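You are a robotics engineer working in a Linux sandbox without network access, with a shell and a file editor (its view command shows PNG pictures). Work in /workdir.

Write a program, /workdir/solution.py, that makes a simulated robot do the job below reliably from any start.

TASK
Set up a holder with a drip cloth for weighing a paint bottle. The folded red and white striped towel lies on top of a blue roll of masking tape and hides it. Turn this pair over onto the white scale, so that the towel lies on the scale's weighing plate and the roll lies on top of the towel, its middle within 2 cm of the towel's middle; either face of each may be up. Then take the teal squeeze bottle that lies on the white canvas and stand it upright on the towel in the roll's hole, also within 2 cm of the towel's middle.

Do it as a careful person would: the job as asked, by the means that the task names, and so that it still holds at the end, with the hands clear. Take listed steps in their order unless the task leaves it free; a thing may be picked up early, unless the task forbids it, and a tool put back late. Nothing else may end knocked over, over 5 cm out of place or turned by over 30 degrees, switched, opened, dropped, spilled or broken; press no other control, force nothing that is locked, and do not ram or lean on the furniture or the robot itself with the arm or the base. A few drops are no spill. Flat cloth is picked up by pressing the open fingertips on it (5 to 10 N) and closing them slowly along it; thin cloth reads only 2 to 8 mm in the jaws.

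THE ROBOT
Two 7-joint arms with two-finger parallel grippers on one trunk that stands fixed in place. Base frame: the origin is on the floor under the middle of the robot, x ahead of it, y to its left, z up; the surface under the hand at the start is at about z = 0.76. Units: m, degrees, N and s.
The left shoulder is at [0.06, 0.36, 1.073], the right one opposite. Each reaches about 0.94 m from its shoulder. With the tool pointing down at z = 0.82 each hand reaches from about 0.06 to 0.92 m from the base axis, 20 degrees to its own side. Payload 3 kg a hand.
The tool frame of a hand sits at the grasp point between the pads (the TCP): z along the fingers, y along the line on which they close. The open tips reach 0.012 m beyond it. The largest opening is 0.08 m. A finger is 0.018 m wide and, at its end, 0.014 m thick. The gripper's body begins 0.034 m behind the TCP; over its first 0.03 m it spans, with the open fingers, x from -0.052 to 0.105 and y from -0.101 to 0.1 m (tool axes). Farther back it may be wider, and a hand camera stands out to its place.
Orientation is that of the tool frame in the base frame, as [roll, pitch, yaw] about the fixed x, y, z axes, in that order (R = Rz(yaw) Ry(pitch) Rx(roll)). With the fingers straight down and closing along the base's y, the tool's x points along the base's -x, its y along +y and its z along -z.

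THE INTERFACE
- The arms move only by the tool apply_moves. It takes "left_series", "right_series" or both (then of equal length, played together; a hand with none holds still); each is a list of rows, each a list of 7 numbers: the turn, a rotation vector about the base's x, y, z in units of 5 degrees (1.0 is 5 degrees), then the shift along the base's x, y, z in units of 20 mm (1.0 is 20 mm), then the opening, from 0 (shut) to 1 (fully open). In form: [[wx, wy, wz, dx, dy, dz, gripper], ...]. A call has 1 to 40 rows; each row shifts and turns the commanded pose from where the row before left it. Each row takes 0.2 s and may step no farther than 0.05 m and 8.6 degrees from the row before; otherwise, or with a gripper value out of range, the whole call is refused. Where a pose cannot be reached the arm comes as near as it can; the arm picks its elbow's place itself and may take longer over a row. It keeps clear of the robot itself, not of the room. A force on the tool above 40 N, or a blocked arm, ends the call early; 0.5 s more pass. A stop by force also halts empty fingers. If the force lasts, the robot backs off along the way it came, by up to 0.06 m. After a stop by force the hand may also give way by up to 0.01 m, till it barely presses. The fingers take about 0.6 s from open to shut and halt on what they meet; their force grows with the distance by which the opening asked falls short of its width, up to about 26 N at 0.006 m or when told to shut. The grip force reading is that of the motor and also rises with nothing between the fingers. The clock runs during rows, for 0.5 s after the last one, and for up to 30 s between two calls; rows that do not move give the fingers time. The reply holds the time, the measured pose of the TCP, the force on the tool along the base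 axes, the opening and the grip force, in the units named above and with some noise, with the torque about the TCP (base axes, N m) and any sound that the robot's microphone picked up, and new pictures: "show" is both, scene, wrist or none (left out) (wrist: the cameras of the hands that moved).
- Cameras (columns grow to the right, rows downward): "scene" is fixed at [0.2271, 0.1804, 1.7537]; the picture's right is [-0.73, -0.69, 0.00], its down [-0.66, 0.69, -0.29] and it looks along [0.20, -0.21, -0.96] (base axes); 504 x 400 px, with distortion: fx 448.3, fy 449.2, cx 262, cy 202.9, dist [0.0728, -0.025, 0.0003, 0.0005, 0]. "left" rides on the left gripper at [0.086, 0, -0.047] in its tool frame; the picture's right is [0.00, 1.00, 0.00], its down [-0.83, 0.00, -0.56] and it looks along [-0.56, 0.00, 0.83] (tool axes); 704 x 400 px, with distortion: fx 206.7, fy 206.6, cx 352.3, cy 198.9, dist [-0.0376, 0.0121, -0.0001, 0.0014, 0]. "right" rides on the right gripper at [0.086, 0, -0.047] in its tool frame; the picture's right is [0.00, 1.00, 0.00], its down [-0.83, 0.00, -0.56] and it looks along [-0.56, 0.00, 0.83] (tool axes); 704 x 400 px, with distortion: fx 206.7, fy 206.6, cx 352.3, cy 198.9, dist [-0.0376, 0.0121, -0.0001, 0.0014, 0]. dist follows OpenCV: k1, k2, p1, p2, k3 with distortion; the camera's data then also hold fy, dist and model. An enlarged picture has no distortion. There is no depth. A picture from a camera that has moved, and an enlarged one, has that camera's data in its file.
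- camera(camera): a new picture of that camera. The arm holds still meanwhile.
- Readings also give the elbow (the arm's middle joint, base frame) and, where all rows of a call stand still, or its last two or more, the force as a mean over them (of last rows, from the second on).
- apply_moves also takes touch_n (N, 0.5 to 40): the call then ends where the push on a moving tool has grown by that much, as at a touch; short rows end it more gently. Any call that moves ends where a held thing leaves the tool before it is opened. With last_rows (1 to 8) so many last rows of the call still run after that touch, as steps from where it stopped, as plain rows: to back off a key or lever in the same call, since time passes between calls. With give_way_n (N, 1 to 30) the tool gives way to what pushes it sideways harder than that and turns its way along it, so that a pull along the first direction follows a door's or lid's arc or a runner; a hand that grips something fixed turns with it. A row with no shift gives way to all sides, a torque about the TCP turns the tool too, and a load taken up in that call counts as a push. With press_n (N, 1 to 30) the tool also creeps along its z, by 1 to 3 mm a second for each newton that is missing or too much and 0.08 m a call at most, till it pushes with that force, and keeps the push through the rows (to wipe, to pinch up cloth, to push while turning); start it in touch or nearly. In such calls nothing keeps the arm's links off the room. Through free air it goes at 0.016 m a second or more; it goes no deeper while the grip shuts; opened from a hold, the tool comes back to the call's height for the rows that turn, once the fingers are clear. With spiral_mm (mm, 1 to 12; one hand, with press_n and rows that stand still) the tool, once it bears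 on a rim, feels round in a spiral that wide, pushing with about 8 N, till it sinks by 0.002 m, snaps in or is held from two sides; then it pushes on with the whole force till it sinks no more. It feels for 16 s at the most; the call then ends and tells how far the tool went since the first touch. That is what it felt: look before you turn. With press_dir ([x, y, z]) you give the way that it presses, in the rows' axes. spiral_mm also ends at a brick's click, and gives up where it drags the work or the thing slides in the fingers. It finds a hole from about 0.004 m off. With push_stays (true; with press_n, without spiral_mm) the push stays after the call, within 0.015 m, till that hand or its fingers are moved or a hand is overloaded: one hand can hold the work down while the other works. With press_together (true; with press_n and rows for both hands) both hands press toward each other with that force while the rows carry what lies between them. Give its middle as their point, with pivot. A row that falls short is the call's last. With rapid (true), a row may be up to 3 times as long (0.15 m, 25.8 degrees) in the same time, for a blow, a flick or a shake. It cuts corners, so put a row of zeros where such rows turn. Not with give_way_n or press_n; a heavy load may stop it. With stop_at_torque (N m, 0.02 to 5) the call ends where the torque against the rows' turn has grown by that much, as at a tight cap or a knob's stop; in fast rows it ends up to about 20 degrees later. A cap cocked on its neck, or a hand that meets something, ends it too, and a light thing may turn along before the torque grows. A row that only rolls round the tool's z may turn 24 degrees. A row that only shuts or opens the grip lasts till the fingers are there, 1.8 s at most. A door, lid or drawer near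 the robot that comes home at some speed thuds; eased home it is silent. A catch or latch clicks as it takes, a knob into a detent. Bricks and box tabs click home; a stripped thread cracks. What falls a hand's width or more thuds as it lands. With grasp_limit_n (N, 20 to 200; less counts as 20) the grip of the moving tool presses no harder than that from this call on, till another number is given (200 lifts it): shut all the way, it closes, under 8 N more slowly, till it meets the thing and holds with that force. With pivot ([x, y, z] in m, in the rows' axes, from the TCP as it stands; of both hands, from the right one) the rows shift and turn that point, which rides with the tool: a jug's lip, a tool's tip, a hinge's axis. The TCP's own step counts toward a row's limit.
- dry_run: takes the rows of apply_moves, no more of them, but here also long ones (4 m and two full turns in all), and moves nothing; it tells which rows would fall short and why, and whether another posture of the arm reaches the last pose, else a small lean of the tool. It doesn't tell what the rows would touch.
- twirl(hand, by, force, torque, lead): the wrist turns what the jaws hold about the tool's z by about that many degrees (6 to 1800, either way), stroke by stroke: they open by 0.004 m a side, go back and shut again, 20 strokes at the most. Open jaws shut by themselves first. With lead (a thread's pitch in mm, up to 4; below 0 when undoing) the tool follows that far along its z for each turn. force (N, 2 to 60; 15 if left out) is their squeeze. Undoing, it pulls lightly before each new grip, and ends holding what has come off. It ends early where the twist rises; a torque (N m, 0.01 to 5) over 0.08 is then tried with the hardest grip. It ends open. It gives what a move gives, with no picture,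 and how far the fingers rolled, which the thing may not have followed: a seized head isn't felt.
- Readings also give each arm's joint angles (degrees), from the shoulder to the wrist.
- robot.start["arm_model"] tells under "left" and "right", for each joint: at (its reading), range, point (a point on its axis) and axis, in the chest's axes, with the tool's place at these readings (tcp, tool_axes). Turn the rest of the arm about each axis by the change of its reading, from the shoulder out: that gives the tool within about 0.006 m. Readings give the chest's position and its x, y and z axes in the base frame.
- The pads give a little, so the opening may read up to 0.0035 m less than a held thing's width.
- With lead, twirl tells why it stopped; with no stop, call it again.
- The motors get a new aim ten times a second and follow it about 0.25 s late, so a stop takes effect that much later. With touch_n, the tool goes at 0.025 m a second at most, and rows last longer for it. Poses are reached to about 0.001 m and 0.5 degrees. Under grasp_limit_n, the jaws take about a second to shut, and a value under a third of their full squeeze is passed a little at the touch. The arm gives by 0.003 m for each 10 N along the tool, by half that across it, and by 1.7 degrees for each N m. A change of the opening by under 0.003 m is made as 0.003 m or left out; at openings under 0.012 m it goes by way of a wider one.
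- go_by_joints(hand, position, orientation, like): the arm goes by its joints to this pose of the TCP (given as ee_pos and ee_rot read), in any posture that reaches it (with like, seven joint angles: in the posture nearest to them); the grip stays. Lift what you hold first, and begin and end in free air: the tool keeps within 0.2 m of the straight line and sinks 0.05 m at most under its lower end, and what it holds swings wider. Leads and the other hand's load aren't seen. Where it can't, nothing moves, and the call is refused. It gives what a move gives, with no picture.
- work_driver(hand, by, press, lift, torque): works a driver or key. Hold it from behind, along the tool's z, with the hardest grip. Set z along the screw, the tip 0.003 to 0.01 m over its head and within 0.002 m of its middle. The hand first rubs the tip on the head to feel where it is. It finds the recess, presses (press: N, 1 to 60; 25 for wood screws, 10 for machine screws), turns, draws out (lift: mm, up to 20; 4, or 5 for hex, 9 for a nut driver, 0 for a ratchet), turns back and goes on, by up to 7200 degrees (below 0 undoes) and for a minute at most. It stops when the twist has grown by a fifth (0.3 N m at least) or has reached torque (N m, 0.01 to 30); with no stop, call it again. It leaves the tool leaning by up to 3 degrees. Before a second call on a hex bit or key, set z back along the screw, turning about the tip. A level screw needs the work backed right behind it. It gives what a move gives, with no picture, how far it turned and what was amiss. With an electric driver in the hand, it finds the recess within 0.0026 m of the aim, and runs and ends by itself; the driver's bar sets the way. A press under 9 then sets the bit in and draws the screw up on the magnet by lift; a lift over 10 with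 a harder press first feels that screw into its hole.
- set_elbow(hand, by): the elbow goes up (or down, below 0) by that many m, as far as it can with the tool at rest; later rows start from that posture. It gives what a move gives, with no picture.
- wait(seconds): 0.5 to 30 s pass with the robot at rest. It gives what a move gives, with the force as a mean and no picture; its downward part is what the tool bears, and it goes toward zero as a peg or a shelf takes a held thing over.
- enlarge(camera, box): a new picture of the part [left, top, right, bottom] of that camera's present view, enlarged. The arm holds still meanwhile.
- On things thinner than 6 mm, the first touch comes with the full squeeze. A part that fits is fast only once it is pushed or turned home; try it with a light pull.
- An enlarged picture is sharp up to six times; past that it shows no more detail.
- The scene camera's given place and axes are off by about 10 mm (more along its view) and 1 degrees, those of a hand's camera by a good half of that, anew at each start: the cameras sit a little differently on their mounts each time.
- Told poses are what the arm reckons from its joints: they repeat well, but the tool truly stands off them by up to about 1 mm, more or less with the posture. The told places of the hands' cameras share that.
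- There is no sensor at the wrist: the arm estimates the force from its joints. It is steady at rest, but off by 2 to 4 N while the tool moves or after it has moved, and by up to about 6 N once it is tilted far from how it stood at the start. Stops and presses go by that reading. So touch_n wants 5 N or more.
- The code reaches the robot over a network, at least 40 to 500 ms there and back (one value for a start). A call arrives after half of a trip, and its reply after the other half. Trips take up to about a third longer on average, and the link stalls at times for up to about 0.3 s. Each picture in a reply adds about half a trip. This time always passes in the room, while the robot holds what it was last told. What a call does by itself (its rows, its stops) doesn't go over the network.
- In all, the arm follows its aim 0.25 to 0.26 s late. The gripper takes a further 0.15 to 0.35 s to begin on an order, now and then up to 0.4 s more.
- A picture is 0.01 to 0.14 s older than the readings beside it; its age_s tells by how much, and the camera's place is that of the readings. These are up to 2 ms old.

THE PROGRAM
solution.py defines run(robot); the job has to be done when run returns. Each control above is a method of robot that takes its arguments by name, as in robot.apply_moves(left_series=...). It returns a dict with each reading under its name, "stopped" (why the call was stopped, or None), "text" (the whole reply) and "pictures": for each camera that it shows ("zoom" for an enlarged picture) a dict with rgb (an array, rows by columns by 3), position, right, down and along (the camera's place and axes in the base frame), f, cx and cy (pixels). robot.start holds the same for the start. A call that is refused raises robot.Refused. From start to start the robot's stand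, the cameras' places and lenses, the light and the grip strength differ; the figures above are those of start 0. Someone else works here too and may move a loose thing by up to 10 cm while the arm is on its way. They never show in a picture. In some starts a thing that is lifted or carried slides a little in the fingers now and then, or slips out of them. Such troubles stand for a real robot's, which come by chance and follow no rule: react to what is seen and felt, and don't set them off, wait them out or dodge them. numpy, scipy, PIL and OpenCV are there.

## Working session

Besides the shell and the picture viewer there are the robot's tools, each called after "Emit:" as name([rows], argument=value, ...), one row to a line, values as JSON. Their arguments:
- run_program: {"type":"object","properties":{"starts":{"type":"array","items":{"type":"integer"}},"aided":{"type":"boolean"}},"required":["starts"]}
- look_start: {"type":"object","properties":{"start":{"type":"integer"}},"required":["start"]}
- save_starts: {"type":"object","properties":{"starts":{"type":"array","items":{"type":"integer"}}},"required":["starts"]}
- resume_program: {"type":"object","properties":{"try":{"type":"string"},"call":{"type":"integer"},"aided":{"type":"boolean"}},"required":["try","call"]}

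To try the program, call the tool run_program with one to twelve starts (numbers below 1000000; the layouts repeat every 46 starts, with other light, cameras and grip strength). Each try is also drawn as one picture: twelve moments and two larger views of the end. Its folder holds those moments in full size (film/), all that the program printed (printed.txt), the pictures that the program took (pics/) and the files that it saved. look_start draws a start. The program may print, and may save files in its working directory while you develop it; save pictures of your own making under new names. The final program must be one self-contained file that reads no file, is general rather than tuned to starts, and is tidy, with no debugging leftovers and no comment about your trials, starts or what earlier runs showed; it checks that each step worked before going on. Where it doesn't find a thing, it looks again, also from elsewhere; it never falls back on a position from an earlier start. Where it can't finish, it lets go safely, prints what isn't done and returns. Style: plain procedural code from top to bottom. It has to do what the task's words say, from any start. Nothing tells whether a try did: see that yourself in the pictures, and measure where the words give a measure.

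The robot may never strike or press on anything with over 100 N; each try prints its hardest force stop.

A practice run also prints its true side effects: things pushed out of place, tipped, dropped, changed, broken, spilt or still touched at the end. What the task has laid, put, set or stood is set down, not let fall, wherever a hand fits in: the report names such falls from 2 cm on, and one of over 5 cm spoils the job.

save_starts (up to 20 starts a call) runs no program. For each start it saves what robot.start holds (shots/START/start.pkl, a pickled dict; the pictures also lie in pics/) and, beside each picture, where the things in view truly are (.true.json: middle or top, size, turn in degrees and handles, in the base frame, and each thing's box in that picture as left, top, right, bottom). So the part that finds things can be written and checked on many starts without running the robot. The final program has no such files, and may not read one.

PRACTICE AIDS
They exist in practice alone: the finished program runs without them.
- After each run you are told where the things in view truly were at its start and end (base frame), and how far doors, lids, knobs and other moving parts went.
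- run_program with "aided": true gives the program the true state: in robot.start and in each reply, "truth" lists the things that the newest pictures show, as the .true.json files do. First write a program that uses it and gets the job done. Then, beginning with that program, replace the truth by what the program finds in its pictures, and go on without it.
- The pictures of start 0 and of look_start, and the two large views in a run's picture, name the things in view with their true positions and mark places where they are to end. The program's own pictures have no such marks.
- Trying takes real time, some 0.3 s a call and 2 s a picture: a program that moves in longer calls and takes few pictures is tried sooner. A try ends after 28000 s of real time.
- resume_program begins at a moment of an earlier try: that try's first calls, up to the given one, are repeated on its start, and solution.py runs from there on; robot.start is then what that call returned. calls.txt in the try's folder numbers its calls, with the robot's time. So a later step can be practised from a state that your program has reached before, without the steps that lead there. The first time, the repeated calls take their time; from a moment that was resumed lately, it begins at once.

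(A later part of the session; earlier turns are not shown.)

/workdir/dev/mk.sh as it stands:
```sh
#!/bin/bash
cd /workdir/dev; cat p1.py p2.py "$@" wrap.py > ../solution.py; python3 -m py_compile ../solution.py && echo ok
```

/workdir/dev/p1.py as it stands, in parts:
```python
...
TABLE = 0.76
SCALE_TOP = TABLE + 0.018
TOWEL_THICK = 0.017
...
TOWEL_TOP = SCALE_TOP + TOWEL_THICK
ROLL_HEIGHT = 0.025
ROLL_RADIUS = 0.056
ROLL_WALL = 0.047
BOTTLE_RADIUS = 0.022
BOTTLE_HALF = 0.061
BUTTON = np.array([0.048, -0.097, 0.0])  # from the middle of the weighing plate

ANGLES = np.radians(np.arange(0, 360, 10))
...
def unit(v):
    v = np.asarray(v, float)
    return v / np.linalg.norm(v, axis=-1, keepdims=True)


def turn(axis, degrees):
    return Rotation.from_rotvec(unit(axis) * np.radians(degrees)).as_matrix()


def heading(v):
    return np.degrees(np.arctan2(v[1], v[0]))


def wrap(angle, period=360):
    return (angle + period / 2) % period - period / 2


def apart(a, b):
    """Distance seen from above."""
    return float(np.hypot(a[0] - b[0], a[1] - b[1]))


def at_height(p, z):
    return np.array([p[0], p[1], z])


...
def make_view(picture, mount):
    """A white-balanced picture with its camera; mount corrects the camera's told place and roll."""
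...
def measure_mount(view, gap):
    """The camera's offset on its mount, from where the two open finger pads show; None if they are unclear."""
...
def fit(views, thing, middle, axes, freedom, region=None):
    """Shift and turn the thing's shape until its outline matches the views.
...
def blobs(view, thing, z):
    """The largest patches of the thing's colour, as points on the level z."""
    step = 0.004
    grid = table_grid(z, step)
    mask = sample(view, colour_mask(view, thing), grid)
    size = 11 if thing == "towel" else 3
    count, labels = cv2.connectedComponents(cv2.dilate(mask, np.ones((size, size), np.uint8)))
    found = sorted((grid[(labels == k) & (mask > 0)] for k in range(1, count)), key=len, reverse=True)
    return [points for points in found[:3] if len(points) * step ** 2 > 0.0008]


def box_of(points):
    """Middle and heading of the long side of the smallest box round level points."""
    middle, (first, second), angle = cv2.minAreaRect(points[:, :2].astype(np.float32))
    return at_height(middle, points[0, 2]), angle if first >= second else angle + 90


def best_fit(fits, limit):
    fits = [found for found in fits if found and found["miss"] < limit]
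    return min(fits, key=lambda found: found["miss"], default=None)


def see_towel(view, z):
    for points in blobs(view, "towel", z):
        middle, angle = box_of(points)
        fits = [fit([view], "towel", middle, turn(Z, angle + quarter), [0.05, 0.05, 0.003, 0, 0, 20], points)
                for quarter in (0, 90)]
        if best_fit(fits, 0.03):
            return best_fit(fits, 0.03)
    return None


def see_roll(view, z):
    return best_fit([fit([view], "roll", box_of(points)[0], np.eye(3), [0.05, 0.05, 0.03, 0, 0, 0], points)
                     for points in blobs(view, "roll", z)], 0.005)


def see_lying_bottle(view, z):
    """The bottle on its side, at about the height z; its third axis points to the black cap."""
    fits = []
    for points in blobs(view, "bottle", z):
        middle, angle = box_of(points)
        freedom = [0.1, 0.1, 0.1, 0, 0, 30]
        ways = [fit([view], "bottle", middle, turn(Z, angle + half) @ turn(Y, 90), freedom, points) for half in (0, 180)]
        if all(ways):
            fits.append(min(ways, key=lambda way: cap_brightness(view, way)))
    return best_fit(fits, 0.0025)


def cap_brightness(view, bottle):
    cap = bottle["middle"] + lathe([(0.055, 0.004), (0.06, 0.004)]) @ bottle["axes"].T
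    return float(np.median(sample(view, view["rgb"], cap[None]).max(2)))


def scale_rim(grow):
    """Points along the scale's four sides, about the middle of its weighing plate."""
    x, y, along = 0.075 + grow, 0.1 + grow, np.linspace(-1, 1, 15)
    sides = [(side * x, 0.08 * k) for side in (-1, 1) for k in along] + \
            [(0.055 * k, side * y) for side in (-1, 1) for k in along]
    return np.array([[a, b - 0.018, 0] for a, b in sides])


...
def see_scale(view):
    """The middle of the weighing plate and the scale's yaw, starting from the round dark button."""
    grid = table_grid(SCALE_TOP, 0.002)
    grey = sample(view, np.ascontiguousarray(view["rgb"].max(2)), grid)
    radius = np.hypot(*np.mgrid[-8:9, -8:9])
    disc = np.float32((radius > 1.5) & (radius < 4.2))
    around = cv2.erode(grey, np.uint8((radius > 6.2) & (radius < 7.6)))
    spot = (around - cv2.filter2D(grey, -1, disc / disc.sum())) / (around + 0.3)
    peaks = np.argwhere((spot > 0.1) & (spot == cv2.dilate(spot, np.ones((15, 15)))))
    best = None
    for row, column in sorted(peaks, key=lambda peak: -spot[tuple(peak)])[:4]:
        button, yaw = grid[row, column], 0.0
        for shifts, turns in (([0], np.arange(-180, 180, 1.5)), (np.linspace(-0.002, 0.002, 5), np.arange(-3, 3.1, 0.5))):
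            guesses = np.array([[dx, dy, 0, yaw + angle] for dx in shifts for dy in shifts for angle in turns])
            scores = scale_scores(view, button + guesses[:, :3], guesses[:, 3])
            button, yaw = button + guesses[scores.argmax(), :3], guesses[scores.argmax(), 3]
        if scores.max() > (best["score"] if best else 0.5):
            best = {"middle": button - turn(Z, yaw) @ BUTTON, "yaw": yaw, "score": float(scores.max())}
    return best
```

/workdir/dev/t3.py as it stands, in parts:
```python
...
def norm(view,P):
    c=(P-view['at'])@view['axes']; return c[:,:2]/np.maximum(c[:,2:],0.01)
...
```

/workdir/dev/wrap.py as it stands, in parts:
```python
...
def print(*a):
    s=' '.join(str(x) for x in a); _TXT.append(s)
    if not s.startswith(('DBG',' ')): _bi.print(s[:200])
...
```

```bash
cd /workdir/dev; cp p1.py p1_old.py; cp p2.py p2_old.py
python3 - <<'EOF'
s=open('p1.py').read()
s=s.replace('''    return [points for points in found[:3] if len(points) * step ** 2 > 0.0008]''','''    return [points for points in found[:3] if len(points) * step ** 2 > (0.0003 if thing == "roll" else 0.0008)]''')
old=s[s.index('def see_towel'):s.index('def see_roll')]
new='''def see_towel(view, z):
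    """The towel at about the height z, with the points of its red stripes and of any blue near it."""
    for points in blobs(view, "towel", z):
        middle, angle = box_of(points)
        towel = best_fit([fit([view], "towel", middle, turn(Z, angle + quarter), [0.05, 0.05, 0.003, 0, 0, 20], points)
                          for quarter in (0, 90)], 0.03)
        if towel:
            blue = [patch for patch in blobs(view, "roll", TABLE + ROLL_HEIGHT) if apart(patch.mean(0), middle) < 0.16]
            return {**towel, "red": points, "blue": blue}
    return None


'''
s=s.replace(old,new)
old=s[s.index('def see_lying_bottle'):s.index('def cap_brightness')]
new='''def see_bottle(views):
    """The teal bottle, lying, leaning or standing; its third axis points to the black cap."""
    eye = views[0]["at"]
    for points in blobs(views[0], "bottle", TABLE + 0.07):
        middle, angle = box_of(points)
        region = np.vstack([eye + depth * (points - eye) for depth in (0.75, 1.25)])
        guesses = [np.eye(3), turn(Z, angle) @ turn(Y, 90), turn(Z, angle) @ turn(Y, -90)]
        fits = [fit(views, "bottle", middle, axes, [0.1, 0.1, 0.1, 40, 40, 40], region) for axes in guesses]
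        fits = [found for found in fits if found and found["miss"] < 0.004]
        if fits:
            return min(fits, key=lambda found: found["miss"] + 0.002 * cap_brightness(views[0], found))
    return None


'''
s=s.replace(old,new)
s=s.replace('''            best = {"middle": button - turn(Z, yaw) @ BUTTON, "yaw": yaw, "score": float(scores.max())}''','''            best = {"middle": button - turn(Z, yaw) @ BUTTON, "yaw": yaw, "button": button, "score": scores.max()}''')
s=s.replace('''BUTTON = np.array([0.048, -0.097, 0.0])  # from the middle of the weighing plate
''','''SCALE_SIDE = 0.075  # this and the next two are measured from the middle of the weighing plate
SCALE_END = 0.082
BUTTON = np.array([0.048, -0.097, 0.0])
''')
s=s.replace("x, y, along = 0.075 + grow, 0.1 + grow","x, y, along = SCALE_SIDE + grow, 0.1 + grow").replace("[a, b - 0.018, 0]","[a, b + SCALE_END - 0.1, 0]")
open('p1.py','w').write(s)
EOF
cat > p2.py <<'EOF'


# ---------------------------------------------------------------- the arms

class Setback(Exception):
    """A step went wrong; let go, look again and carry on from what is there."""


def hand_axes(yaw, tilt=0.0, side=0.0):
    """Fingers down, then leaned: tilt away from the hand's camera, side along the closing line."""
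    return turn(Z, yaw) @ turn(Y, -tilt) @ turn(X, side) @ np.diag([-1.0, 1.0, -1.0])


def left_yaw(axes):
    """The hand's yaw, counted within the left wrist's range."""
    return wrap(heading(axes[:, 1]) - 90 + 70) - 70


def pose(rig, hand="left"):
    reply = rig["reply"]
    return (np.array(reply[hand + "_ee_pos"]),
            Rotation.from_euler("xyz", reply[hand + "_ee_rot"], degrees=True).as_matrix())


def shifted(rig, shift):
    position, axes = pose(rig)
    return position + shift, axes


def gap(rig, hand="left"):
    return rig["reply"][hand + "_finger_gap"]


def rows_between(start, end, opening, step, angle):
    spin = Rotation.from_matrix(end[1] @ start[1].T).as_rotvec(degrees=True)
    shift = end[0] - start[0]
    count = int(np.ceil(max(1, np.linalg.norm(shift) / step, np.linalg.norm(spin) / angle)))
    return [[*map(float, spin / count / 5), *map(float, shift / count / 0.02), float(opening)]] * count


def rows_through(rig, places, step=0.035, angle=7, hand="left"):
    """Rows through (position, axes) places; a long turn of the left hand goes the way that its wrist allows."""
    rows, last = [], pose(rig, hand)
    for place in places:
        swing = left_yaw(place[1]) - left_yaw(last[1])
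        if hand == "left" and abs(swing) > 120:
            halfway = ((last[0] + place[0]) / 2, turn(Z, swing / 2) @ last[1])
            rows += rows_between(last, halfway, rig["opening"][hand], step, angle)
            last = halfway
        rows += rows_between(last, place, rig["opening"][hand], step, angle)
        last = place
    return rows


def play(rig, rows, hand="left", **options):
    """Run rows; gives the reason if they were stopped."""
    for first in range(0, len(rows), 40):
        rig["reply"] = rig["robot"].apply_moves(**{hand + "_series": rows[first:first + 40]}, **options)
        if rig["reply"]["stopped"]:
            break
    return rig["reply"]["stopped"]


def move(rig, *places, hand="left", opening=None, step=0.035, angle=7, **options):
    if opening is not None:
        rig["opening"][hand] = opening
    rest = [[0, 0, 0, 0, 0, 0, float(rig["opening"][hand])]]
    stopped = play(rig, rows_through(rig, places, step, angle, hand) + rest, hand, **options)
    if stopped:
        raise Setback(stopped)


def arrive(rig, *places, **options):
    """Move the left hand, and make sure that it got there."""
    move(rig, *places, **options)
    (position, axes), (aim, aim_axes) = pose(rig), places[-1]
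    if np.linalg.norm(position - aim) > 0.006 or Rotation.from_matrix(axes.T @ aim_axes).magnitude() > 0.07:
        raise Setback("the hand did not reach its place")


def way_to(rig, position, axes):
    """Places that lead there from above: the hand rises before it travels, and sinks after."""
    now, facing = pose(rig)
    high = max(now[2], position[2])
    return (at_height(now, high), facing), (at_height(position, high), axes), (position, axes)


def in_reach(rig, *places):
    return "every row is in reach" in rig["robot"].dry_run(left_series=rows_through(rig, places, 0.15, 30))["text"]


def set_fingers(rig, opening, rows=2):
    """Open or shut the left hand gradually."""
    steps = list(np.linspace(rig["opening"]["left"], opening, rows + 1)[1:]) + [opening] * 3
    rig["opening"]["left"] = opening
    play(rig, [[0, 0, 0, 0, 0, 0, float(value)] for value in steps])


def check_grip(rig, thing):
    least, most = {"towel": (0.006, 0.04), "roll": (0.01, 0.03), "bottle": (0.033, 0.05)}[thing]
    if not least < gap(rig) < most:
        raise Setback("the %s is not in the fingers (gap %.0f mm)" % (thing, 1000 * gap(rig)))


def feel_down(rig, lowest, step=0.001):
    """Creep down until something bears the hand or its load; False if nothing did above the height lowest."""
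    position, axes = pose(rig)
    return bool(play(rig, rows_through(rig, [(at_height(position, lowest), axes)], step), touch_n=5))


def by_joints(rig, position, axes, like):
    """Go through free air into the posture nearest to like; by plain rows where that is refused."""
    try:
        rig["reply"] = rig["robot"].go_by_joints(
            hand="left", position=position.tolist(), like=like,
            orientation=Rotation.from_matrix(axes).as_euler("xyz", degrees=True).tolist())
    except rig["robot"].Refused:
        play(rig, rows_through(rig, [(position, axes)]))


def withdraw(rig):
    """Draw the left hand back along its fingers, lift it away and bring the arm to its ordinary posture."""
    position, axes = pose(rig)
    back = position - 0.05 * axes[:, 2] + 0.01 * Z
    home = np.array([0.5, 0.2, TABLE + 0.37])
    play(rig, rows_through(rig, [(back, axes)], 0.01))
    play(rig, rows_through(rig, [(at_height(back, home[2] - 0.07), axes), (home, axes)]))
    by_joints(rig, home, hand_axes(0), [20, 5, 0, 120, 0, 60, 20])


def let_go(rig):
    """Set down whatever is still held, open the fingers and take the hand away."""
    set_fingers(rig, rig["opening"]["left"])
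    if rig["opening"]["left"] == 0 and gap(rig) > 0.004:
        feel_down(rig, TABLE + 0.015, 0.002)
        set_fingers(rig, min(1.0, (gap(rig) + 0.025) / 0.08))
    withdraw(rig)


# ---------------------------------------------------------------- looking

OVERVIEWS = [(0.42, 0.05, 1.1), (0.52, 0.2, 1.12), (0.5, 0.0, 1.16), (0.36, 0.25, 1.14), (0.62, 0.1, 1.18)]


def look(rig, hand="left"):
    return make_view(rig["robot"].camera(camera=hand)["pictures"][hand], rig["mount"][hand])


def camera_at(position, axes):
    """The place of the hand that puts its camera at this position."""
    return position - axes @ [0.086, 0, -0.047], axes


def look_down(rig, camera, yaw=0.0, tilt=-25.0):
    """A picture from the left camera at this position."""
    move(rig, *way_to(rig, *camera_at(np.array(camera), hand_axes(yaw, tilt))), opening=1.0)
    return look(rig)


def calibrate(rig, hand, places):
    """Find the hand camera's offset, with the bare table behind the fingers."""
    for x, y in places:
        move(rig, camera_at(np.array([x, y, TABLE + 0.34]), hand_axes(0, -30)), hand=hand)
        mount = measure_mount(look(rig, hand), gap(rig, hand))
        if mount is not None:
            rig["mount"][hand] = mount
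            return


def search(rig, thing, see):
    """Look from one place after another until see(view) finds the thing."""
    for camera in OVERVIEWS:
        found = see(look_down(rig, camera))
        if found:
            return found
    raise Setback("the %s is not to be seen" % thing)


def look_closely(rig, thing, see, found):
    """Look from straight above the thing, following it if it is no longer there."""
    for _ in range(4):
        aim = found["middle"]
        found = see(look_down(rig, aim + 0.21 * Z)) or search(rig, thing, see)
        if apart(found["middle"], aim) < 0.025:
            return found
    raise Setback("the %s does not stay in sight" % thing)


# ---------------------------------------------------------------- the scale

def on_scale(rig, point):
    """From the frame of the weighing plate to the base frame."""
    return rig["scale"]["middle"] + turn(Z, rig["scale"]["yaw"]) @ point


def from_scale(rig, point):
    return turn(Z, -rig["scale"]["yaw"]) @ (point - rig["scale"]["middle"])


def post_watcher(rig):
    """Hold the right camera beside the scale, where it sees under the left hand."""
    move(rig, camera_at(rig["scale"]["middle"] + [0, -0.31, 0.21], hand_axes(90, 22)), hand="right")


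def follow_scale(rig, view):
    """Whether the view shows that the scale has been moved; its new place is kept."""
    seen = see_scale(view)
    if seen is None or seen["score"] < 0.8 or not 0.015 < apart(seen["button"], rig["scale"]["button"]) < 0.16:
        return False
    rig["scale"] = seen
    post_watcher(rig)
    return True


def inspect_scale(rig):
    """A view from above the scale, wherever it now is."""
    for _ in range(3):
        view = look_down(rig, rig["scale"]["middle"] + [0, 0.02, 0.3])
        if not follow_scale(rig, view):
            break
    return view


def hover(rig, point, axes):
    """Carry the left hand to a point in the plate's frame, and follow if the scale is moved meanwhile."""
    for _ in range(4):
        arrive(rig, (on_scale(rig, point), axes), step=0.02)
        if not follow_scale(rig, look(rig, "right")):
            break


# ---------------------------------------------------------------- the towel

def edge_point(towel, yaw, aside):
    """On the towel's edge that faces yaw + 90 degrees, this far along it from its middle."""
    axes = turn(Z, yaw)
    points = (towel["red"] - towel["middle"]) @ axes
    off_line = np.abs(points[:, 0] - aside)
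    return towel["middle"] + axes @ [aside, points[off_line < off_line.min() + 0.025, 1].max() + 0.008, 0]


def free_edge(rig, towel, untouched):
    """Where a finger fits under the towel: beside the roll or the scale that props it up.

    Gives the hand's yaw, the place along that edge, and whether the prop is the scale.
    """
    middle, yaw = towel["middle"], wrap(heading(towel["axes"][:, 0]), 90)
    plate = on_scale(rig, np.clip(from_scale(rig, middle), [0, -0.03, 0], [0, SCALE_END - 0.02, 0]))
    roll = None
    for points in towel["blue"][:1]:
        way = unit(at_height(points.mean(0) - middle, 0))
        roll = middle + way * (((points - middle) @ way).max() - ROLL_RADIUS)
    over_roll = roll is not None and apart(roll, middle) < 0.105
    over_scale = not over_roll and apart(plate, middle) < 0.095
    if untouched and roll is None and not over_scale:
        return yaw, 0.0, False
    offset = turn(Z, -yaw) @ ((roll if over_roll else plate if over_scale else middle) - middle)
    if over_roll and abs(offset[0]) > abs(offset[1]):
        return yaw, np.clip(offset[0], -0.05, 0.05), False
    return yaw - 90, np.clip(-offset[1], -0.05, 0.05), over_scale


def nudge_towel(rig, towel, yaw, aside, distance):
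    """Push the towel on the scale by this distance toward yaw + 90 degrees, with shut fingers from the other edge."""
    way, axes = turn(Z, yaw) @ Y, hand_axes(yaw)
    touch = at_height(edge_point(towel, yaw + 180, -aside), SCALE_TOP + 0.0145) - 0.012 * way
    arrive(rig, *way_to(rig, touch - 0.015 * way + 0.04 * Z, axes), opening=0.0)
    arrive(rig, (touch - 0.015 * way, axes), (touch + distance * way, axes), step=0.005, touch_n=10)
    move(rig, shifted(rig, -0.01 * way), shifted(rig, 0.08 * Z))


def scoop_towel(rig, towel, untouched):
    """Slide one finger under a free edge and shut the other on top; gives the grip's place along the edge."""
    def see(view):
        return see_towel(view, TOWEL_TOP)

    towel = look_closely(rig, "towel", see, towel)
    for _ in range(3):
        yaw, aside, over_scale = free_edge(rig, towel, untouched)
        overhang = from_scale(rig, edge_point(towel, yaw, aside))[0] - SCALE_SIDE
        print("DBG edge", yaw, aside, over_scale, overhang, edge_point(towel, yaw, aside), towel["middle"], towel["miss"])
        if over_scale and overhang < 0.017:
            nudge_towel(rig, towel, yaw, aside, 0.023 - overhang)
            towel = look_closely(rig, "towel", see, towel)
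            yaw, aside, _ = free_edge(rig, towel, untouched)
        outward, axes = turn(Z, yaw) @ Y, hand_axes(yaw, 0, -47)
        grasp = at_height(edge_point(towel, yaw, aside), TABLE + 0.05) - 0.03 * outward
        arrive(rig, *way_to(rig, grasp + 0.035 * outward + 0.08 * Z, axes))
        seen = see(look(rig))
        print("DBG via", seen and (seen["middle"] - towel["middle"], seen["miss"]))
        if seen and apart(seen["middle"], towel["middle"]) < 0.015 + 2 * towel["miss"]:
            break
        towel = look_closely(rig, "towel", see, seen or towel)
    else:
        raise Setback("the towel does not stay in sight")
    arrive(rig, (grasp + 0.035 * outward, axes), (grasp, axes), step=0.01, touch_n=12)
    set_fingers(rig, 0, rows=4)
    check_grip(rig, "towel")
    move(rig, (at_height(grasp - 0.01 * outward, TABLE + 0.11), axes),
         (at_height(grasp - 0.03 * outward, TABLE + 0.185), axes), step=0.015)
    check_grip(rig, "towel")
    return aside


def lay_towel(rig, aside):
    """Touch the hanging end down beyond the plate's middle and draw the held edge back and down."""
    def place(along, z, side):
        return on_scale(rig, [aside, along, z]), hand_axes(rig["scale"]["yaw"], 0, -side)

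    hover(rig, [aside, -0.036, 0.167], hand_axes(rig["scale"]["yaw"], 0, -50))
    check_grip(rig, "towel")
    move(rig, place(-0.039, 0.144, 50), place(-0.009, 0.136, 50), place(0.021, 0.115, 50), place(0.046, 0.082, 45),
         place(0.059, 0.046, 40), step=0.008)
    check_grip(rig, "towel")
    set_fingers(rig, 0.5, rows=1)
    move(rig, place(0.086, 0.042, 32), step=0.005, angle=2)
    move(rig, place(0.115, 0.125, 0))


# ---------------------------------------------------------------- the roll

def pick_roll(rig, roll):
    """Take the roll by its wall; gives the way from its middle to the fingers, with the hand at yaw 0."""
    def see(view):
        return see_roll(view, roll["middle"][2])

    roll = look_closely(rig, "roll", see, roll)
    for _ in range(4):
        way = unit(at_height(roll["middle"] - rig["scale"]["middle"], 0))
        if roll["middle"][2] > TABLE + ROLL_HEIGHT / 2 + 0.008 and apart(roll["middle"], rig["scale"]["middle"]) < 0.17:
            way = -way  # it lies or leans on the scale, so this side is the higher one
        axes = hand_axes(wrap(heading(way) - 90, 180))
        arrive(rig, *way_to(rig, roll["middle"] + ROLL_WALL * way + 0.06 * Z, axes), opening=0.7)
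        seen = see(look(rig)) or look_closely(rig, "roll", see, roll)
        steady = apart(seen["middle"], roll["middle"]) < 0.007
        roll = seen
        if steady:
            break
    else:
        raise Setback("the roll does not stay in sight")
    arrive(rig, *way_to(rig, roll["middle"] + ROLL_WALL * way + 0.035 * Z, axes), opening=0.7)
    if feel_down(rig, TABLE + ROLL_HEIGHT / 2 + 0.0035, 0.002):
        move(rig, shifted(rig, 0.004 * Z))
    set_fingers(rig, 0)
    check_grip(rig, "roll")
    return ROLL_WALL * np.sign(way @ axes[:, 1]) * Y


def set_roll(rig, wall, target):
    """Set the held roll down with its middle on the target, which is given in the plate's frame."""
    seat = TOWEL_TOP + ROLL_HEIGHT / 2 + 0.0035
    position, axes = pose(rig)
    move(rig, (at_height(position, seat + 0.035), axes), step=0.015)
    hover(rig, at_height(target + wall, seat + 0.035 - SCALE_TOP), hand_axes(rig["scale"]["yaw"]))
    check_grip(rig, "roll")
    feel_down(rig, seat - 0.006)
    check_grip(rig, "roll")
    set_fingers(rig, 0.5)
    move(rig, shifted(rig, 0.06 * Z))


# ---------------------------------------------------------------- the bottle

def rise_of(bottle):
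    """Degrees by which the cap points up: 0 when it lies, 90 when it stands."""
    rise = np.degrees(np.arcsin(np.clip(bottle["axes"][2, 2], -1, 1)))
    return 0.0 if abs(rise) < 8 else 90.0 if rise > 78 else rise


def find_bottle(rig):
    """Look for the bottle with two views from each place, over the canvas first."""
    position, axes = pose(rig)
    move(rig, (at_height(position, max(position[2], TABLE + 0.32)), axes), opening=1.0)
    by_joints(rig, np.array([0.7, 0.1, TABLE + 0.32]), hand_axes(-180, -40), [25, 25, 0, 100, 0, 30, -155])
    for x, y in ((0.75, 0.1), (0.6, 0.05), (0.72, 0.28), (0.7, -0.1)):
        bottle = see_bottle([look_down(rig, (x, y + side, TABLE + 0.41), -180, -40) for side in (-0.07, 0.07)])
        print("DBG found", bottle and (bottle["middle"], bottle["axes"][:, 2], bottle["miss"]))
        if bottle:
            return bottle
    raise Setback("the teal bottle is not to be seen")


def bottle_grasp(bottle, along, yaw, tilt):
    """The hand's place for a grip this far toward the cap; tilt is the hand's tilt when the bottle lies."""
    rise = rise_of(bottle)
    yaw = yaw if rise == 90 else heading(bottle["axes"][:, 2]) - 180
    return bottle["middle"] + along * bottle["axes"][:, 2] + 0.0015 * Z, hand_axes(yaw, tilt - rise)


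def grip_bottle(rig, bottle, along, tilts):
    """Shut the fingers on the bottle with the first tilt in reach; gives that tilt and its place in the hand."""
    for _ in range(4):
        for yaw, tilt in [(yaw, max(tilt, rise_of(bottle) - 70)) for tilt in tilts for yaw in (-190, -165, -140, -210)]:
            grasp, axes = bottle_grasp(bottle, along, yaw, tilt)
            way = way_to(rig, grasp - 0.08 * axes[:, 2], axes)
            if in_reach(rig, *way, (grasp, axes)):
                break
        else:
            raise Setback("the bottle is out of reach")
        arrive(rig, *way[:2], (way[2][0] + 0.04 * Z, axes), opening=0.85)
        arrive(rig, way[2], touch_n=12)
        seen = fit([look(rig)], "bottle", bottle["middle"], bottle["axes"], [0.05, 0.05, 0.005, 0, 0, 30])
        print("DBG close", seen and (seen["middle"], seen["axes"][:, 2], seen["miss"]))
        if seen is None or seen["miss"] > 0.004:
            raise Setback("the bottle is no longer where it was")
        steady = np.linalg.norm(seen["middle"] - bottle["middle"]) < 0.012
        bottle = seen
        if steady:
            break
    grasp, axes = bottle_grasp(bottle, along, yaw, tilt)
    arrive(rig, (grasp - 0.06 * axes[:, 2], axes), (grasp, axes), step=0.01, touch_n=12)
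    set_fingers(rig, 0)
    check_grip(rig, "bottle")
    return tilt, axes.T @ (bottle["middle"] - grasp), axes.T @ bottle["axes"]


def fetch_bottle(rig, bottle, spot):
    """Lay the bottle on a free spot of the table, cap away from the robot, where the hand can take it for standing."""
    outward = bottle["axes"][0, 2]
    tilt, offset, _ = grip_bottle(rig, bottle, -0.012, [min(20, -30 * outward), min(20, -50 * outward), 0])
    position, axes = pose(rig)
    high = max(position[2] + 0.02, TABLE + 0.13) + 0.04 * (rise_of(bottle) != 0)
    lying = hand_axes(-180, tilt)
    seat = at_height(spot, TABLE + BOTTLE_RADIUS) - lying @ offset
    move(rig, (at_height(position, high), axes), step=0.01)
    move(rig, (at_height(seat + 0.03 * X, high), lying), step=0.025)
    arrive(rig, (seat + 0.025 * Z, lying), step=0.02)
    check_grip(rig, "bottle")
    feel_down(rig, seat[2] - 0.012)
    check_grip(rig, "bottle")
    set_fingers(rig, 0.85)
    move(rig, shifted(rig, 0.08 * Z))
    return {"middle": at_height(spot, TABLE + BOTTLE_RADIUS), "axes": turn(Y, 90)}


def stand_bottle(rig, bottle, target):
    """Turn the bottle upright and set it down on the target, which is given in the plate's frame."""
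    _, offset, held_axes = grip_bottle(rig, bottle, 0.014, [20])
    position, axes = pose(rig)
    upright = hand_axes(-190, -70)
    high = TOWEL_TOP + ROLL_HEIGHT + BOTTLE_HALF + 0.044
    move(rig, (position + 0.035 * Z, axes), step=0.015)
    move(rig, (at_height(position, high), upright), step=0.02, angle=5)
    hover(rig, at_height(target, high - SCALE_TOP), upright)
    check_grip(rig, "bottle")

    # The right camera shows how far it has slid or swung in the fingers.
    position, axes = pose(rig)
    seen = fit([look(rig, "right")], "bottle", position + axes @ offset, axes @ held_axes, [0.05, 0.002, 0.05, 1, 60, 0])
    print("DBG held", seen and (seen["middle"], seen["axes"][:, 2], seen["miss"]), position + axes @ offset)
    if seen is None:
        seen = {"middle": position + axes @ offset, "axes": axes @ held_axes}
    lean = np.degrees(np.arctan2(seen["axes"][0, 2], seen["axes"][2, 2]))
    right = turn(axes[:, 1], np.clip(lean, -15, 20))
    seat = on_scale(rig, at_height(target, TOWEL_THICK + BOTTLE_HALF)) - right @ (seen["middle"] - position)
    arrive(rig, (at_height(seat, position[2]), right @ axes), (seat + 0.015 * Z, right @ axes), step=0.01)
    check_grip(rig, "bottle")
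    feel_down(rig, seat[2] - 0.012)
    set_fingers(rig, 1.0)
    withdraw(rig)


def stands_on(views, towel):
    """Whether the views show the bottle upright on the towel's middle."""
    bottle = fit(views, "bottle", at_height(towel["middle"], TOWEL_TOP + BOTTLE_HALF), np.eye(3),
                 [0.03, 0.03, 0.02, 20, 20, 0])
    print("DBG stood", bottle and (bottle["middle"], bottle["axes"][:, 2], bottle["miss"]))
    return (bottle is not None and bottle["miss"] < 0.004 and rise_of(bottle) == 90
            and apart(bottle["middle"], towel["middle"]) < 0.015 and bottle["middle"][2] < TOWEL_TOP + BOTTLE_HALF + 0.015)


# ---------------------------------------------------------------- the job

def next_step(rig, job):
    """Look at the scale and do the first step that is still open; True when none is.

    A thing counts as placed only if the hand has set it down there, not if it fell there.
    """
    if rig["scale"] is None:
        calibrate(rig, "right", [(0.42, -0.28), (0.38, -0.32), (0.46, -0.25)])
        calibrate(rig, "left", [(0.42, 0.08), (0.38, 0.12), (0.46, 0.16)])
        rig["scale"] = search(rig, "scale", see_scale)
        job["spot_x"] = rig["scale"]["middle"][0] + 0.11
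        post_watcher(rig)
    view = inspect_scale(rig)
    towel = see_towel(view, TOWEL_TOP - TOWEL_THICK / 2) or search(rig, "towel", lambda v: see_towel(v, TOWEL_TOP))
    roll = see_roll(view, TOWEL_TOP)
    print("DBG scale", rig["scale"]["middle"], rig["scale"]["yaw"], "towel", towel["middle"], towel["miss"], "roll", roll and (roll["middle"], roll["miss"]))
    target = from_scale(rig, towel["middle"])

    laid = apart(target, (0, 0)) < 0.025 and towel["miss"] < 0.005
    if job["placed"] == 0 or (job["placed"] == 1 and not laid and not job["roll_taken"]):
        job["placed"], job["scoops"] = 0, job["scoops"] + 1
        lay_towel(rig, scoop_towel(rig, towel, job["scoops"] == 1))
        job["placed"] = 1
        return False

    spot = np.array([job["spot_x"], rig["scale"]["middle"][1] + 0.23, TABLE])
    if job["placed"] == 1 or (roll and apart(roll["middle"], towel["middle"]) > 0.012):
        job["placed"], job["roll_taken"] = 1, True
        set_roll(rig, pick_roll(rig, roll or search(rig, "roll", lambda v: see_roll(v, TOWEL_TOP))), target)
        job["placed"] = 2
        return False

    if job["placed"] == 3 and roll and stands_on([view, look(rig, "right")], towel):
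        return True
    job["placed"] = 2
    bottle = find_bottle(rig)
    if rise_of(bottle) != 90:
        bottle = fetch_bottle(rig, bottle, spot)
    stand_bottle(rig, bottle, (target + from_scale(rig, roll["middle"])) / 2 if roll else target)
    job["placed"] = 3
    return False


def run(robot):
    rig = {"robot": robot, "reply": robot.start, "opening": {"left": 1.0, "right": 1.0},
           "mount": {"left": np.zeros(4), "right": np.zeros(4)}, "scale": None}
    job = {"placed": 0, "scoops": 0, "roll_taken": False}
    work(rig, job)


def work(rig, job):
    for _ in range(10):
        try:
            if next_step(rig, job):
                withdraw(rig)
                print("Done.")
                return
        except Setback as setback:
            print("Setback:", setback)
            let_go(rig)
    print("Not done")
EOF
./mk.sh
```

```text
ok
```

Emit:
run_program(starts=[15,12,22,16,18], aided=true)

```text
start 15: the program ran to its end; ended at 196 s after 93 calls; force stops 0; side effects: none; picture: runs/028_start15/film.png
truly, at the start (base frame, m): folded tea towel middle [0.35, 0.15, 0.793], turned -90.0 degrees; white paint scale pan top [0.365, -0.102, 0.778], turned 0.0 degrees; teal paint bottle middle [0.774, 0.092, 0.87], turned -91.0 degrees; dark blue paint bottle middle [0.776, -0.09, 0.87], turned -92.0 degrees; green paint bottle middle [0.773, -0.041, 0.87], turned -91.0 degrees; dark blue paint bottle cap middle [0.833, -0.092, 0.87], turned -92.0 degrees; dark blue paint bottle nozzle middle [0.851, -0.093, 0.87], turned to 0.0 degrees (shut 0.0, open 180.0); cream paint bottle middle [0.774, 0.003, 0.87], turned -91.0 degrees; green paint bottle cap middle [0.83, -0.042, 0.87], turned -91.0 degrees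; green paint bottle nozzle middle [0.848, -0.042, 0.87], turned to 0.0 degrees (shut 0.0, open 180.0); cream paint bottle cap middle [0.831, 0.002, 0.87], turned -91.0 degrees; cream paint bottle nozzle middle [0.85, 0.002, 0.87], turned to 0.0 degrees (shut 0.0, open 180.0); canvas middle [0.85, 0.0, 0.83], turned -90.0 degrees; stand cup middle [0.738, -0.425, 0.786], turned -10.0 degrees; white paint scale tare button middle [0.414, -0.199, 0.779], slid to -0.0 (shut 0.0, open 0.002); teal paint bottle cap middle [0.831, 0.091, 0.87], turned -91.0 degrees
truly, at the end (base frame, m): folded tea towel middle [0.358, -0.107, 0.786], turned 1.0 degrees; masking tape middle [0.357, -0.104, 0.807], turned -92.0 degrees; teal paint bottle middle [0.356, -0.104, 0.855], turned -100.0 degrees; teal paint bottle nozzle middle [0.356, -0.104, 0.931], turned to 0.0 degrees (shut 0.0, open 180.0); teal paint bottle cap middle [0.356, -0.104, 0.912], turned -100.0 degrees; white paint scale tare button middle [0.414, -0.199, 0.779], slid to -0.0 (shut 0.0, open 0.002); white paint scale middle [0.365, -0.12, 0.769], turned 0.0 degrees; cream paint bottle middle [0.774, 0.003, 0.87], turned -91.0 degrees; paint cup middle [0.66, -0.575, 0.816], turned -70.0 degrees; stand cup middle [0.738, -0.424, 0.786], turned -10.0 degrees; green paint bottle middle [0.773, -0.041, 0.87], turned -91.0 degrees
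truly, parts that move: dark blue paint bottle nozzle turns from 0 (shut) to 180 (open) degrees: 0 at the start, 0 to 0 on the way, 0 at the end; green paint bottle nozzle turns from 0 (shut) to 180 (open) degrees: 0 at the start, 0 to 0 on the way, 0 at the end; cream paint bottle nozzle turns from 0 (shut) to 180 (open) degrees: 0 at the start, 0 to 0 on the way, 0 at the end; white paint scale tare button slides from 0 (shut) to 2 (open) mm: -0 at the start, -0 to -0 on the way, -0 at the end; teal paint bottle nozzle turns from 0 (shut) to 180 (open) degrees: 0 at the start, 0 to 0 on the way, 0 at the end
Setback: stopped in row 10 (left hand): the held thing left the tool; the commanded pose is now the measured one
Done.

start 12: the program ran to its end; ended at 174 s after 80 calls; force stops 0; side effects: none; picture: runs/028_start12/film.png
truly, at the start (base frame, m): folded tea towel middle [0.45, 0.15, 0.793], turned -90.0 degrees; white paint scale pan top [0.465, -0.102, 0.778], turned 0.0 degrees; teal paint bottle middle [0.874, 0.092, 0.87], turned -91.0 degrees; white paint scale middle [0.465, -0.12, 0.769], turned 0.0 degrees; white paint scale tare button middle [0.513, -0.199, 0.779], slid to -0.0 (shut 0.0, open 0.002); stand cup middle [0.838, 0.423, 0.786], turned -80.0 degrees; dark blue paint bottle middle [0.876, -0.091, 0.87], turned -92.0 degrees; green paint bottle middle [0.873, -0.041, 0.87], turned -91.0 degrees; cream paint bottle middle [0.874, 0.003, 0.87], turned -91.0 degrees
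truly, at the end (base frame, m): folded tea towel middle [0.466, -0.1, 0.786], turned -91.0 degrees; masking tape middle [0.466, -0.098, 0.807], turned -92.0 degrees; teal paint bottle middle [0.465, -0.099, 0.855], turned -100.0 degrees; teal paint bottle nozzle middle [0.465, -0.099, 0.931], turned to 0.0 degrees (shut 0.0, open 180.0); teal paint bottle cap middle [0.465, -0.099, 0.912], turned -100.0 degrees; white paint scale tare button middle [0.513, -0.199, 0.779], slid to -0.0 (shut 0.0, open 0.002); white paint scale middle [0.465, -0.12, 0.769], turned 0.0 degrees; paint cup middle [0.76, -0.575, 0.816], turned -70.0 degrees; stand cup middle [0.837, -0.425, 0.786], turned -10.0 degrees
truly, parts that move: white paint scale tare button slides from 0 (shut) to 2 (open) mm: -0 at the start, -0 to -0 on the way, -0 at the end; green paint bottle nozzle turns from 0 (shut) to 180 (open) degrees: 0 at the start, 0 to 0 on the way, 0 at the end; dark blue paint bottle nozzle turns from 0 (shut) to 180 (open) degrees: 0 at the start, 0 to 0 on the way, 0 at the end; teal paint bottle nozzle turns from 0 (shut) to 180 (open) degrees: 0 at the start, 0 to 0 on the way, 0 at the end; cream paint bottle nozzle turns from 0 (shut) to 180 (open) degrees: 0 at the start, 0 to 0 on the way, 0 at the end
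Done.

start 22: the program ran to its end; ended at 181 s after 80 calls; force stops 0; side effects: none; picture: runs/028_start22/film.png
truly, at the start (base frame, m): folded tea towel middle [0.45, 0.15, 0.793], turned -90.0 degrees; white paint scale pan top [0.465, -0.102, 0.778], turned 0.0 degrees; teal paint bottle middle [0.874, 0.092, 0.87], turned -91.0 degrees; dark blue paint bottle middle [0.876, -0.09, 0.87], turned -92.0 degrees; green paint bottle middle [0.873, -0.041, 0.87], turned -91.0 degrees; cream paint bottle middle [0.874, 0.003, 0.87], turned -91.0 degrees; dark blue paint bottle cap middle [0.933, -0.092, 0.87], turned -92.0 degrees; white paint scale tare button middle [0.514, -0.199, 0.779], slid to -0.0 (shut 0.0, open 0.002); green paint bottle cap middle [0.93, -0.042, 0.87], turned -91.0 degrees; dark blue paint bottle nozzle middle [0.951, -0.093, 0.87], turned to 0.0 degrees (shut 0.0, open 180.0); green paint bottle nozzle middle [0.948, -0.042, 0.87], turned to 0.0 degrees (shut 0.0, open 180.0); cream paint bottle cap middle [0.931, 0.002, 0.87], turned -91.0 degrees; white paint scale middle [0.465, -0.12, 0.769], turned 0.0 degrees; cream paint bottle nozzle middle [0.95, 0.002, 0.87], turned to 0.0 degrees (shut 0.0, open 180.0); canvas middle [0.95, 0.0, 0.83], turned -90.0 degrees; teal paint bottle cap middle [0.931, 0.091, 0.87], turned -91.0 degrees
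truly, at the end (base frame, m): folded tea towel middle [0.466, -0.1, 0.786], turned -92.0 degrees; masking tape middle [0.465, -0.1, 0.807], turned -93.0 degrees; teal paint bottle middle [0.464, -0.1, 0.855], turned -100.0 degrees; teal paint bottle nozzle middle [0.464, -0.1, 0.931], turned to 0.0 degrees (shut 0.0, open 180.0); teal paint bottle cap middle [0.464, -0.1, 0.912], turned -100.0 degrees; white paint scale tare button middle [0.514, -0.199, 0.779], slid to -0.0 (shut 0.0, open 0.002); white paint scale middle [0.465, -0.12, 0.769], turned 0.0 degrees; paint cup middle [0.76, -0.575, 0.816], turned -70.0 degrees; stand cup middle [0.838, -0.425, 0.786], turned -10.0 degrees
truly, parts that move: white paint scale tare button slides from 0 (shut) to 2 (open) mm: -0 at the start, -0 to -0 on the way, -0 at the end; dark blue paint bottle nozzle turns from 0 (shut) to 180 (open) degrees: 0 at the start, 0 to 0 on the way, 0 at the end; green paint bottle nozzle turns from 0 (shut) to 180 (open) degrees: 0 at the start, 0 to 0 on the way, 0 at the end; cream paint bottle nozzle turns from 0 (shut) to 180 (open) degrees: 0 at the start, 0 to 0 on the way, 0 at the end; teal paint bottle nozzle turns from 0 (shut) to 180 (open) degrees: 0 at the start, 0 to 0 on the way, 0 at the end
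Done.

start 16: the program ran to its end; ended at 263 s after 126 calls; force stops 0; side effects: none; picture: runs/028_start16/film.png
truly, at the start (base frame, m): folded tea towel middle [0.4, 0.2, 0.793], turned -90.0 degrees; white paint scale pan top [0.415, -0.052, 0.778], turned 0.0 degrees; teal paint bottle middle [0.824, 0.142, 0.87], turned -91.0 degrees; dark blue paint bottle middle [0.826, -0.041, 0.87], turned -92.0 degrees; green paint bottle middle [0.823, 0.009, 0.87], turned -91.0 degrees; white paint scale tare button middle [0.463, -0.149, 0.779], slid to -0.0 (shut 0.0, open 0.002); cream paint bottle middle [0.824, 0.053, 0.87], turned -91.0 degrees; dark blue paint bottle cap middle [0.883, -0.042, 0.87], turned -92.0 degrees; white paint scale middle [0.415, -0.07, 0.769], turned 0.0 degrees; dark blue paint bottle nozzle middle [0.901, -0.043, 0.87], turned to 0.0 degrees (shut 0.0, open 180.0); green paint bottle cap middle [0.88, 0.008, 0.87], turned -91.0 degrees; green paint bottle nozzle middle [0.898, 0.007, 0.87], turned to 0.0 degrees (shut 0.0, open 180.0); cream paint bottle cap middle [0.881, 0.052, 0.87], turned -91.0 degrees; cream paint bottle nozzle middle [0.9, 0.052, 0.87], turned to 0.0 degrees (shut 0.0, open 180.0); canvas middle [0.9, 0.05, 0.83], turned -90.0 degrees; stand cup middle [0.787, -0.375, 0.786], turned -10.0 degrees
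truly, at the end (base frame, m): folded tea towel middle [0.414, -0.051, 0.786], turned -90.0 degrees; masking tape middle [0.412, -0.05, 0.807], turned -91.0 degrees; teal paint bottle middle [0.41, -0.052, 0.855], turned -100.0 degrees; teal paint bottle nozzle middle [0.41, -0.052, 0.931], turned to 0.0 degrees (shut 0.0, open 180.0); teal paint bottle cap middle [0.41, -0.052, 0.912], turned -100.0 degrees; white paint scale tare button middle [0.464, -0.149, 0.779], slid to -0.0 (shut 0.0, open 0.002); white paint scale middle [0.415, -0.07, 0.769], turned 0.0 degrees; paint cup middle [0.71, -0.525, 0.816], turned -70.0 degrees; cream paint bottle middle [0.824, 0.053, 0.87], turned -91.0 degrees
truly, parts that move: white paint scale tare button slides from 0 (shut) to 2 (open) mm: -0 at the start, -0 to -0 on the way, -0 at the end; dark blue paint bottle nozzle turns from 0 (shut) to 180 (open) degrees: 0 at the start, 0 to 0 on the way, 0 at the end; green paint bottle nozzle turns from 0 (shut) to 180 (open) degrees: 0 at the start, 0 to 0 on the way, 0 at the end; cream paint bottle nozzle turns from 0 (shut) to 180 (open) degrees: 0 at the start, 0 to 0 on the way, 0 at the end; teal paint bottle nozzle turns from 0 (shut) to 180 (open) degrees: 0 at the start, 0 to 0 on the way, 0 at the end
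Setback: stopped in row 4 (left hand): the held thing left the tool; the commanded pose is now the measured one
Setback: stopped in row 10 (left hand): the held thing left the tool; the commanded pose is now the measured one
Done.

start 18: the program ran to its end; ended at 169 s after 80 calls; force stops 0; side effects: none; picture: runs/028_start18/film.png
truly, at the start (base frame, m): folded tea towel middle [0.4, 0.1, 0.793], turned -90.0 degrees; white paint scale pan top [0.415, -0.152, 0.778], turned 0.0 degrees; teal paint bottle middle [0.824, 0.042, 0.87], turned -91.0 degrees; dark blue paint bottle middle [0.826, -0.141, 0.87], turned -92.0 degrees; white paint scale tare button middle [0.463, -0.249, 0.779], slid to -0.0 (shut 0.0, open 0.002); green paint bottle middle [0.823, -0.091, 0.87], turned -91.0 degrees; cream paint bottle middle [0.824, -0.047, 0.87], turned -91.0 degrees; dark blue paint bottle cap middle [0.883, -0.142, 0.87], turned -92.0 degrees; white paint scale middle [0.415, -0.17, 0.769], turned 0.0 degrees; dark blue paint bottle nozzle middle [0.901, -0.143, 0.87], turned to 0.0 degrees (shut 0.0, open 180.0); green paint bottle cap middle [0.88, -0.092, 0.87], turned -91.0 degrees; green paint bottle nozzle middle [0.898, -0.093, 0.87], turned to 0.0 degrees (shut 0.0, open 180.0); cream paint bottle cap middle [0.881, -0.048, 0.87], turned -91.0 degrees; stand cup middle [0.787, -0.475, 0.786], turned -10.0 degrees; stand cup middle [0.788, 0.373, 0.786], turned -80.0 degrees; canvas middle [0.9, -0.05, 0.83], turned -90.0 degrees
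truly, at the end (base frame, m): folded tea towel middle [0.416, -0.145, 0.786], turned -90.0 degrees; masking tape middle [0.415, -0.145, 0.807], turned -91.0 degrees; teal paint bottle middle [0.418, -0.146, 0.855], turned -100.0 degrees; teal paint bottle nozzle middle [0.418, -0.146, 0.931], turned to 0.0 degrees (shut 0.0, open 180.0); teal paint bottle cap middle [0.418, -0.146, 0.912], turned -100.0 degrees; white paint scale tare button middle [0.463, -0.249, 0.779], slid to -0.0 (shut 0.0, open 0.002); white paint scale middle [0.415, -0.17, 0.769], turned 0.0 degrees; paint cup middle [0.71, -0.625, 0.816], turned -70.0 degrees; stand cup middle [0.787, -0.475, 0.786], turned -10.0 degrees
truly, parts that move: white paint scale tare button slides from 0 (shut) to 2 (open) mm: -0 at the start, -0 to -0 on the way, -0 at the end; dark blue paint bottle nozzle turns from 0 (shut) to 180 (open) degrees: 0 at the start, 0 to 0 on the way, 0 at the end; green paint bottle nozzle turns from 0 (shut) to 180 (open) degrees: 0 at the start, 0 to 0 on the way, 0 at the end; teal paint bottle nozzle turns from 0 (shut) to 180 (open) degrees: 0 at the start, 0 to 0 on the way, 0 at the end; cream paint bottle nozzle turns from 0 (shut) to 180 (open) degrees: 0 at the start, 0 to 0 on the way, 0 at the end
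Done.
```

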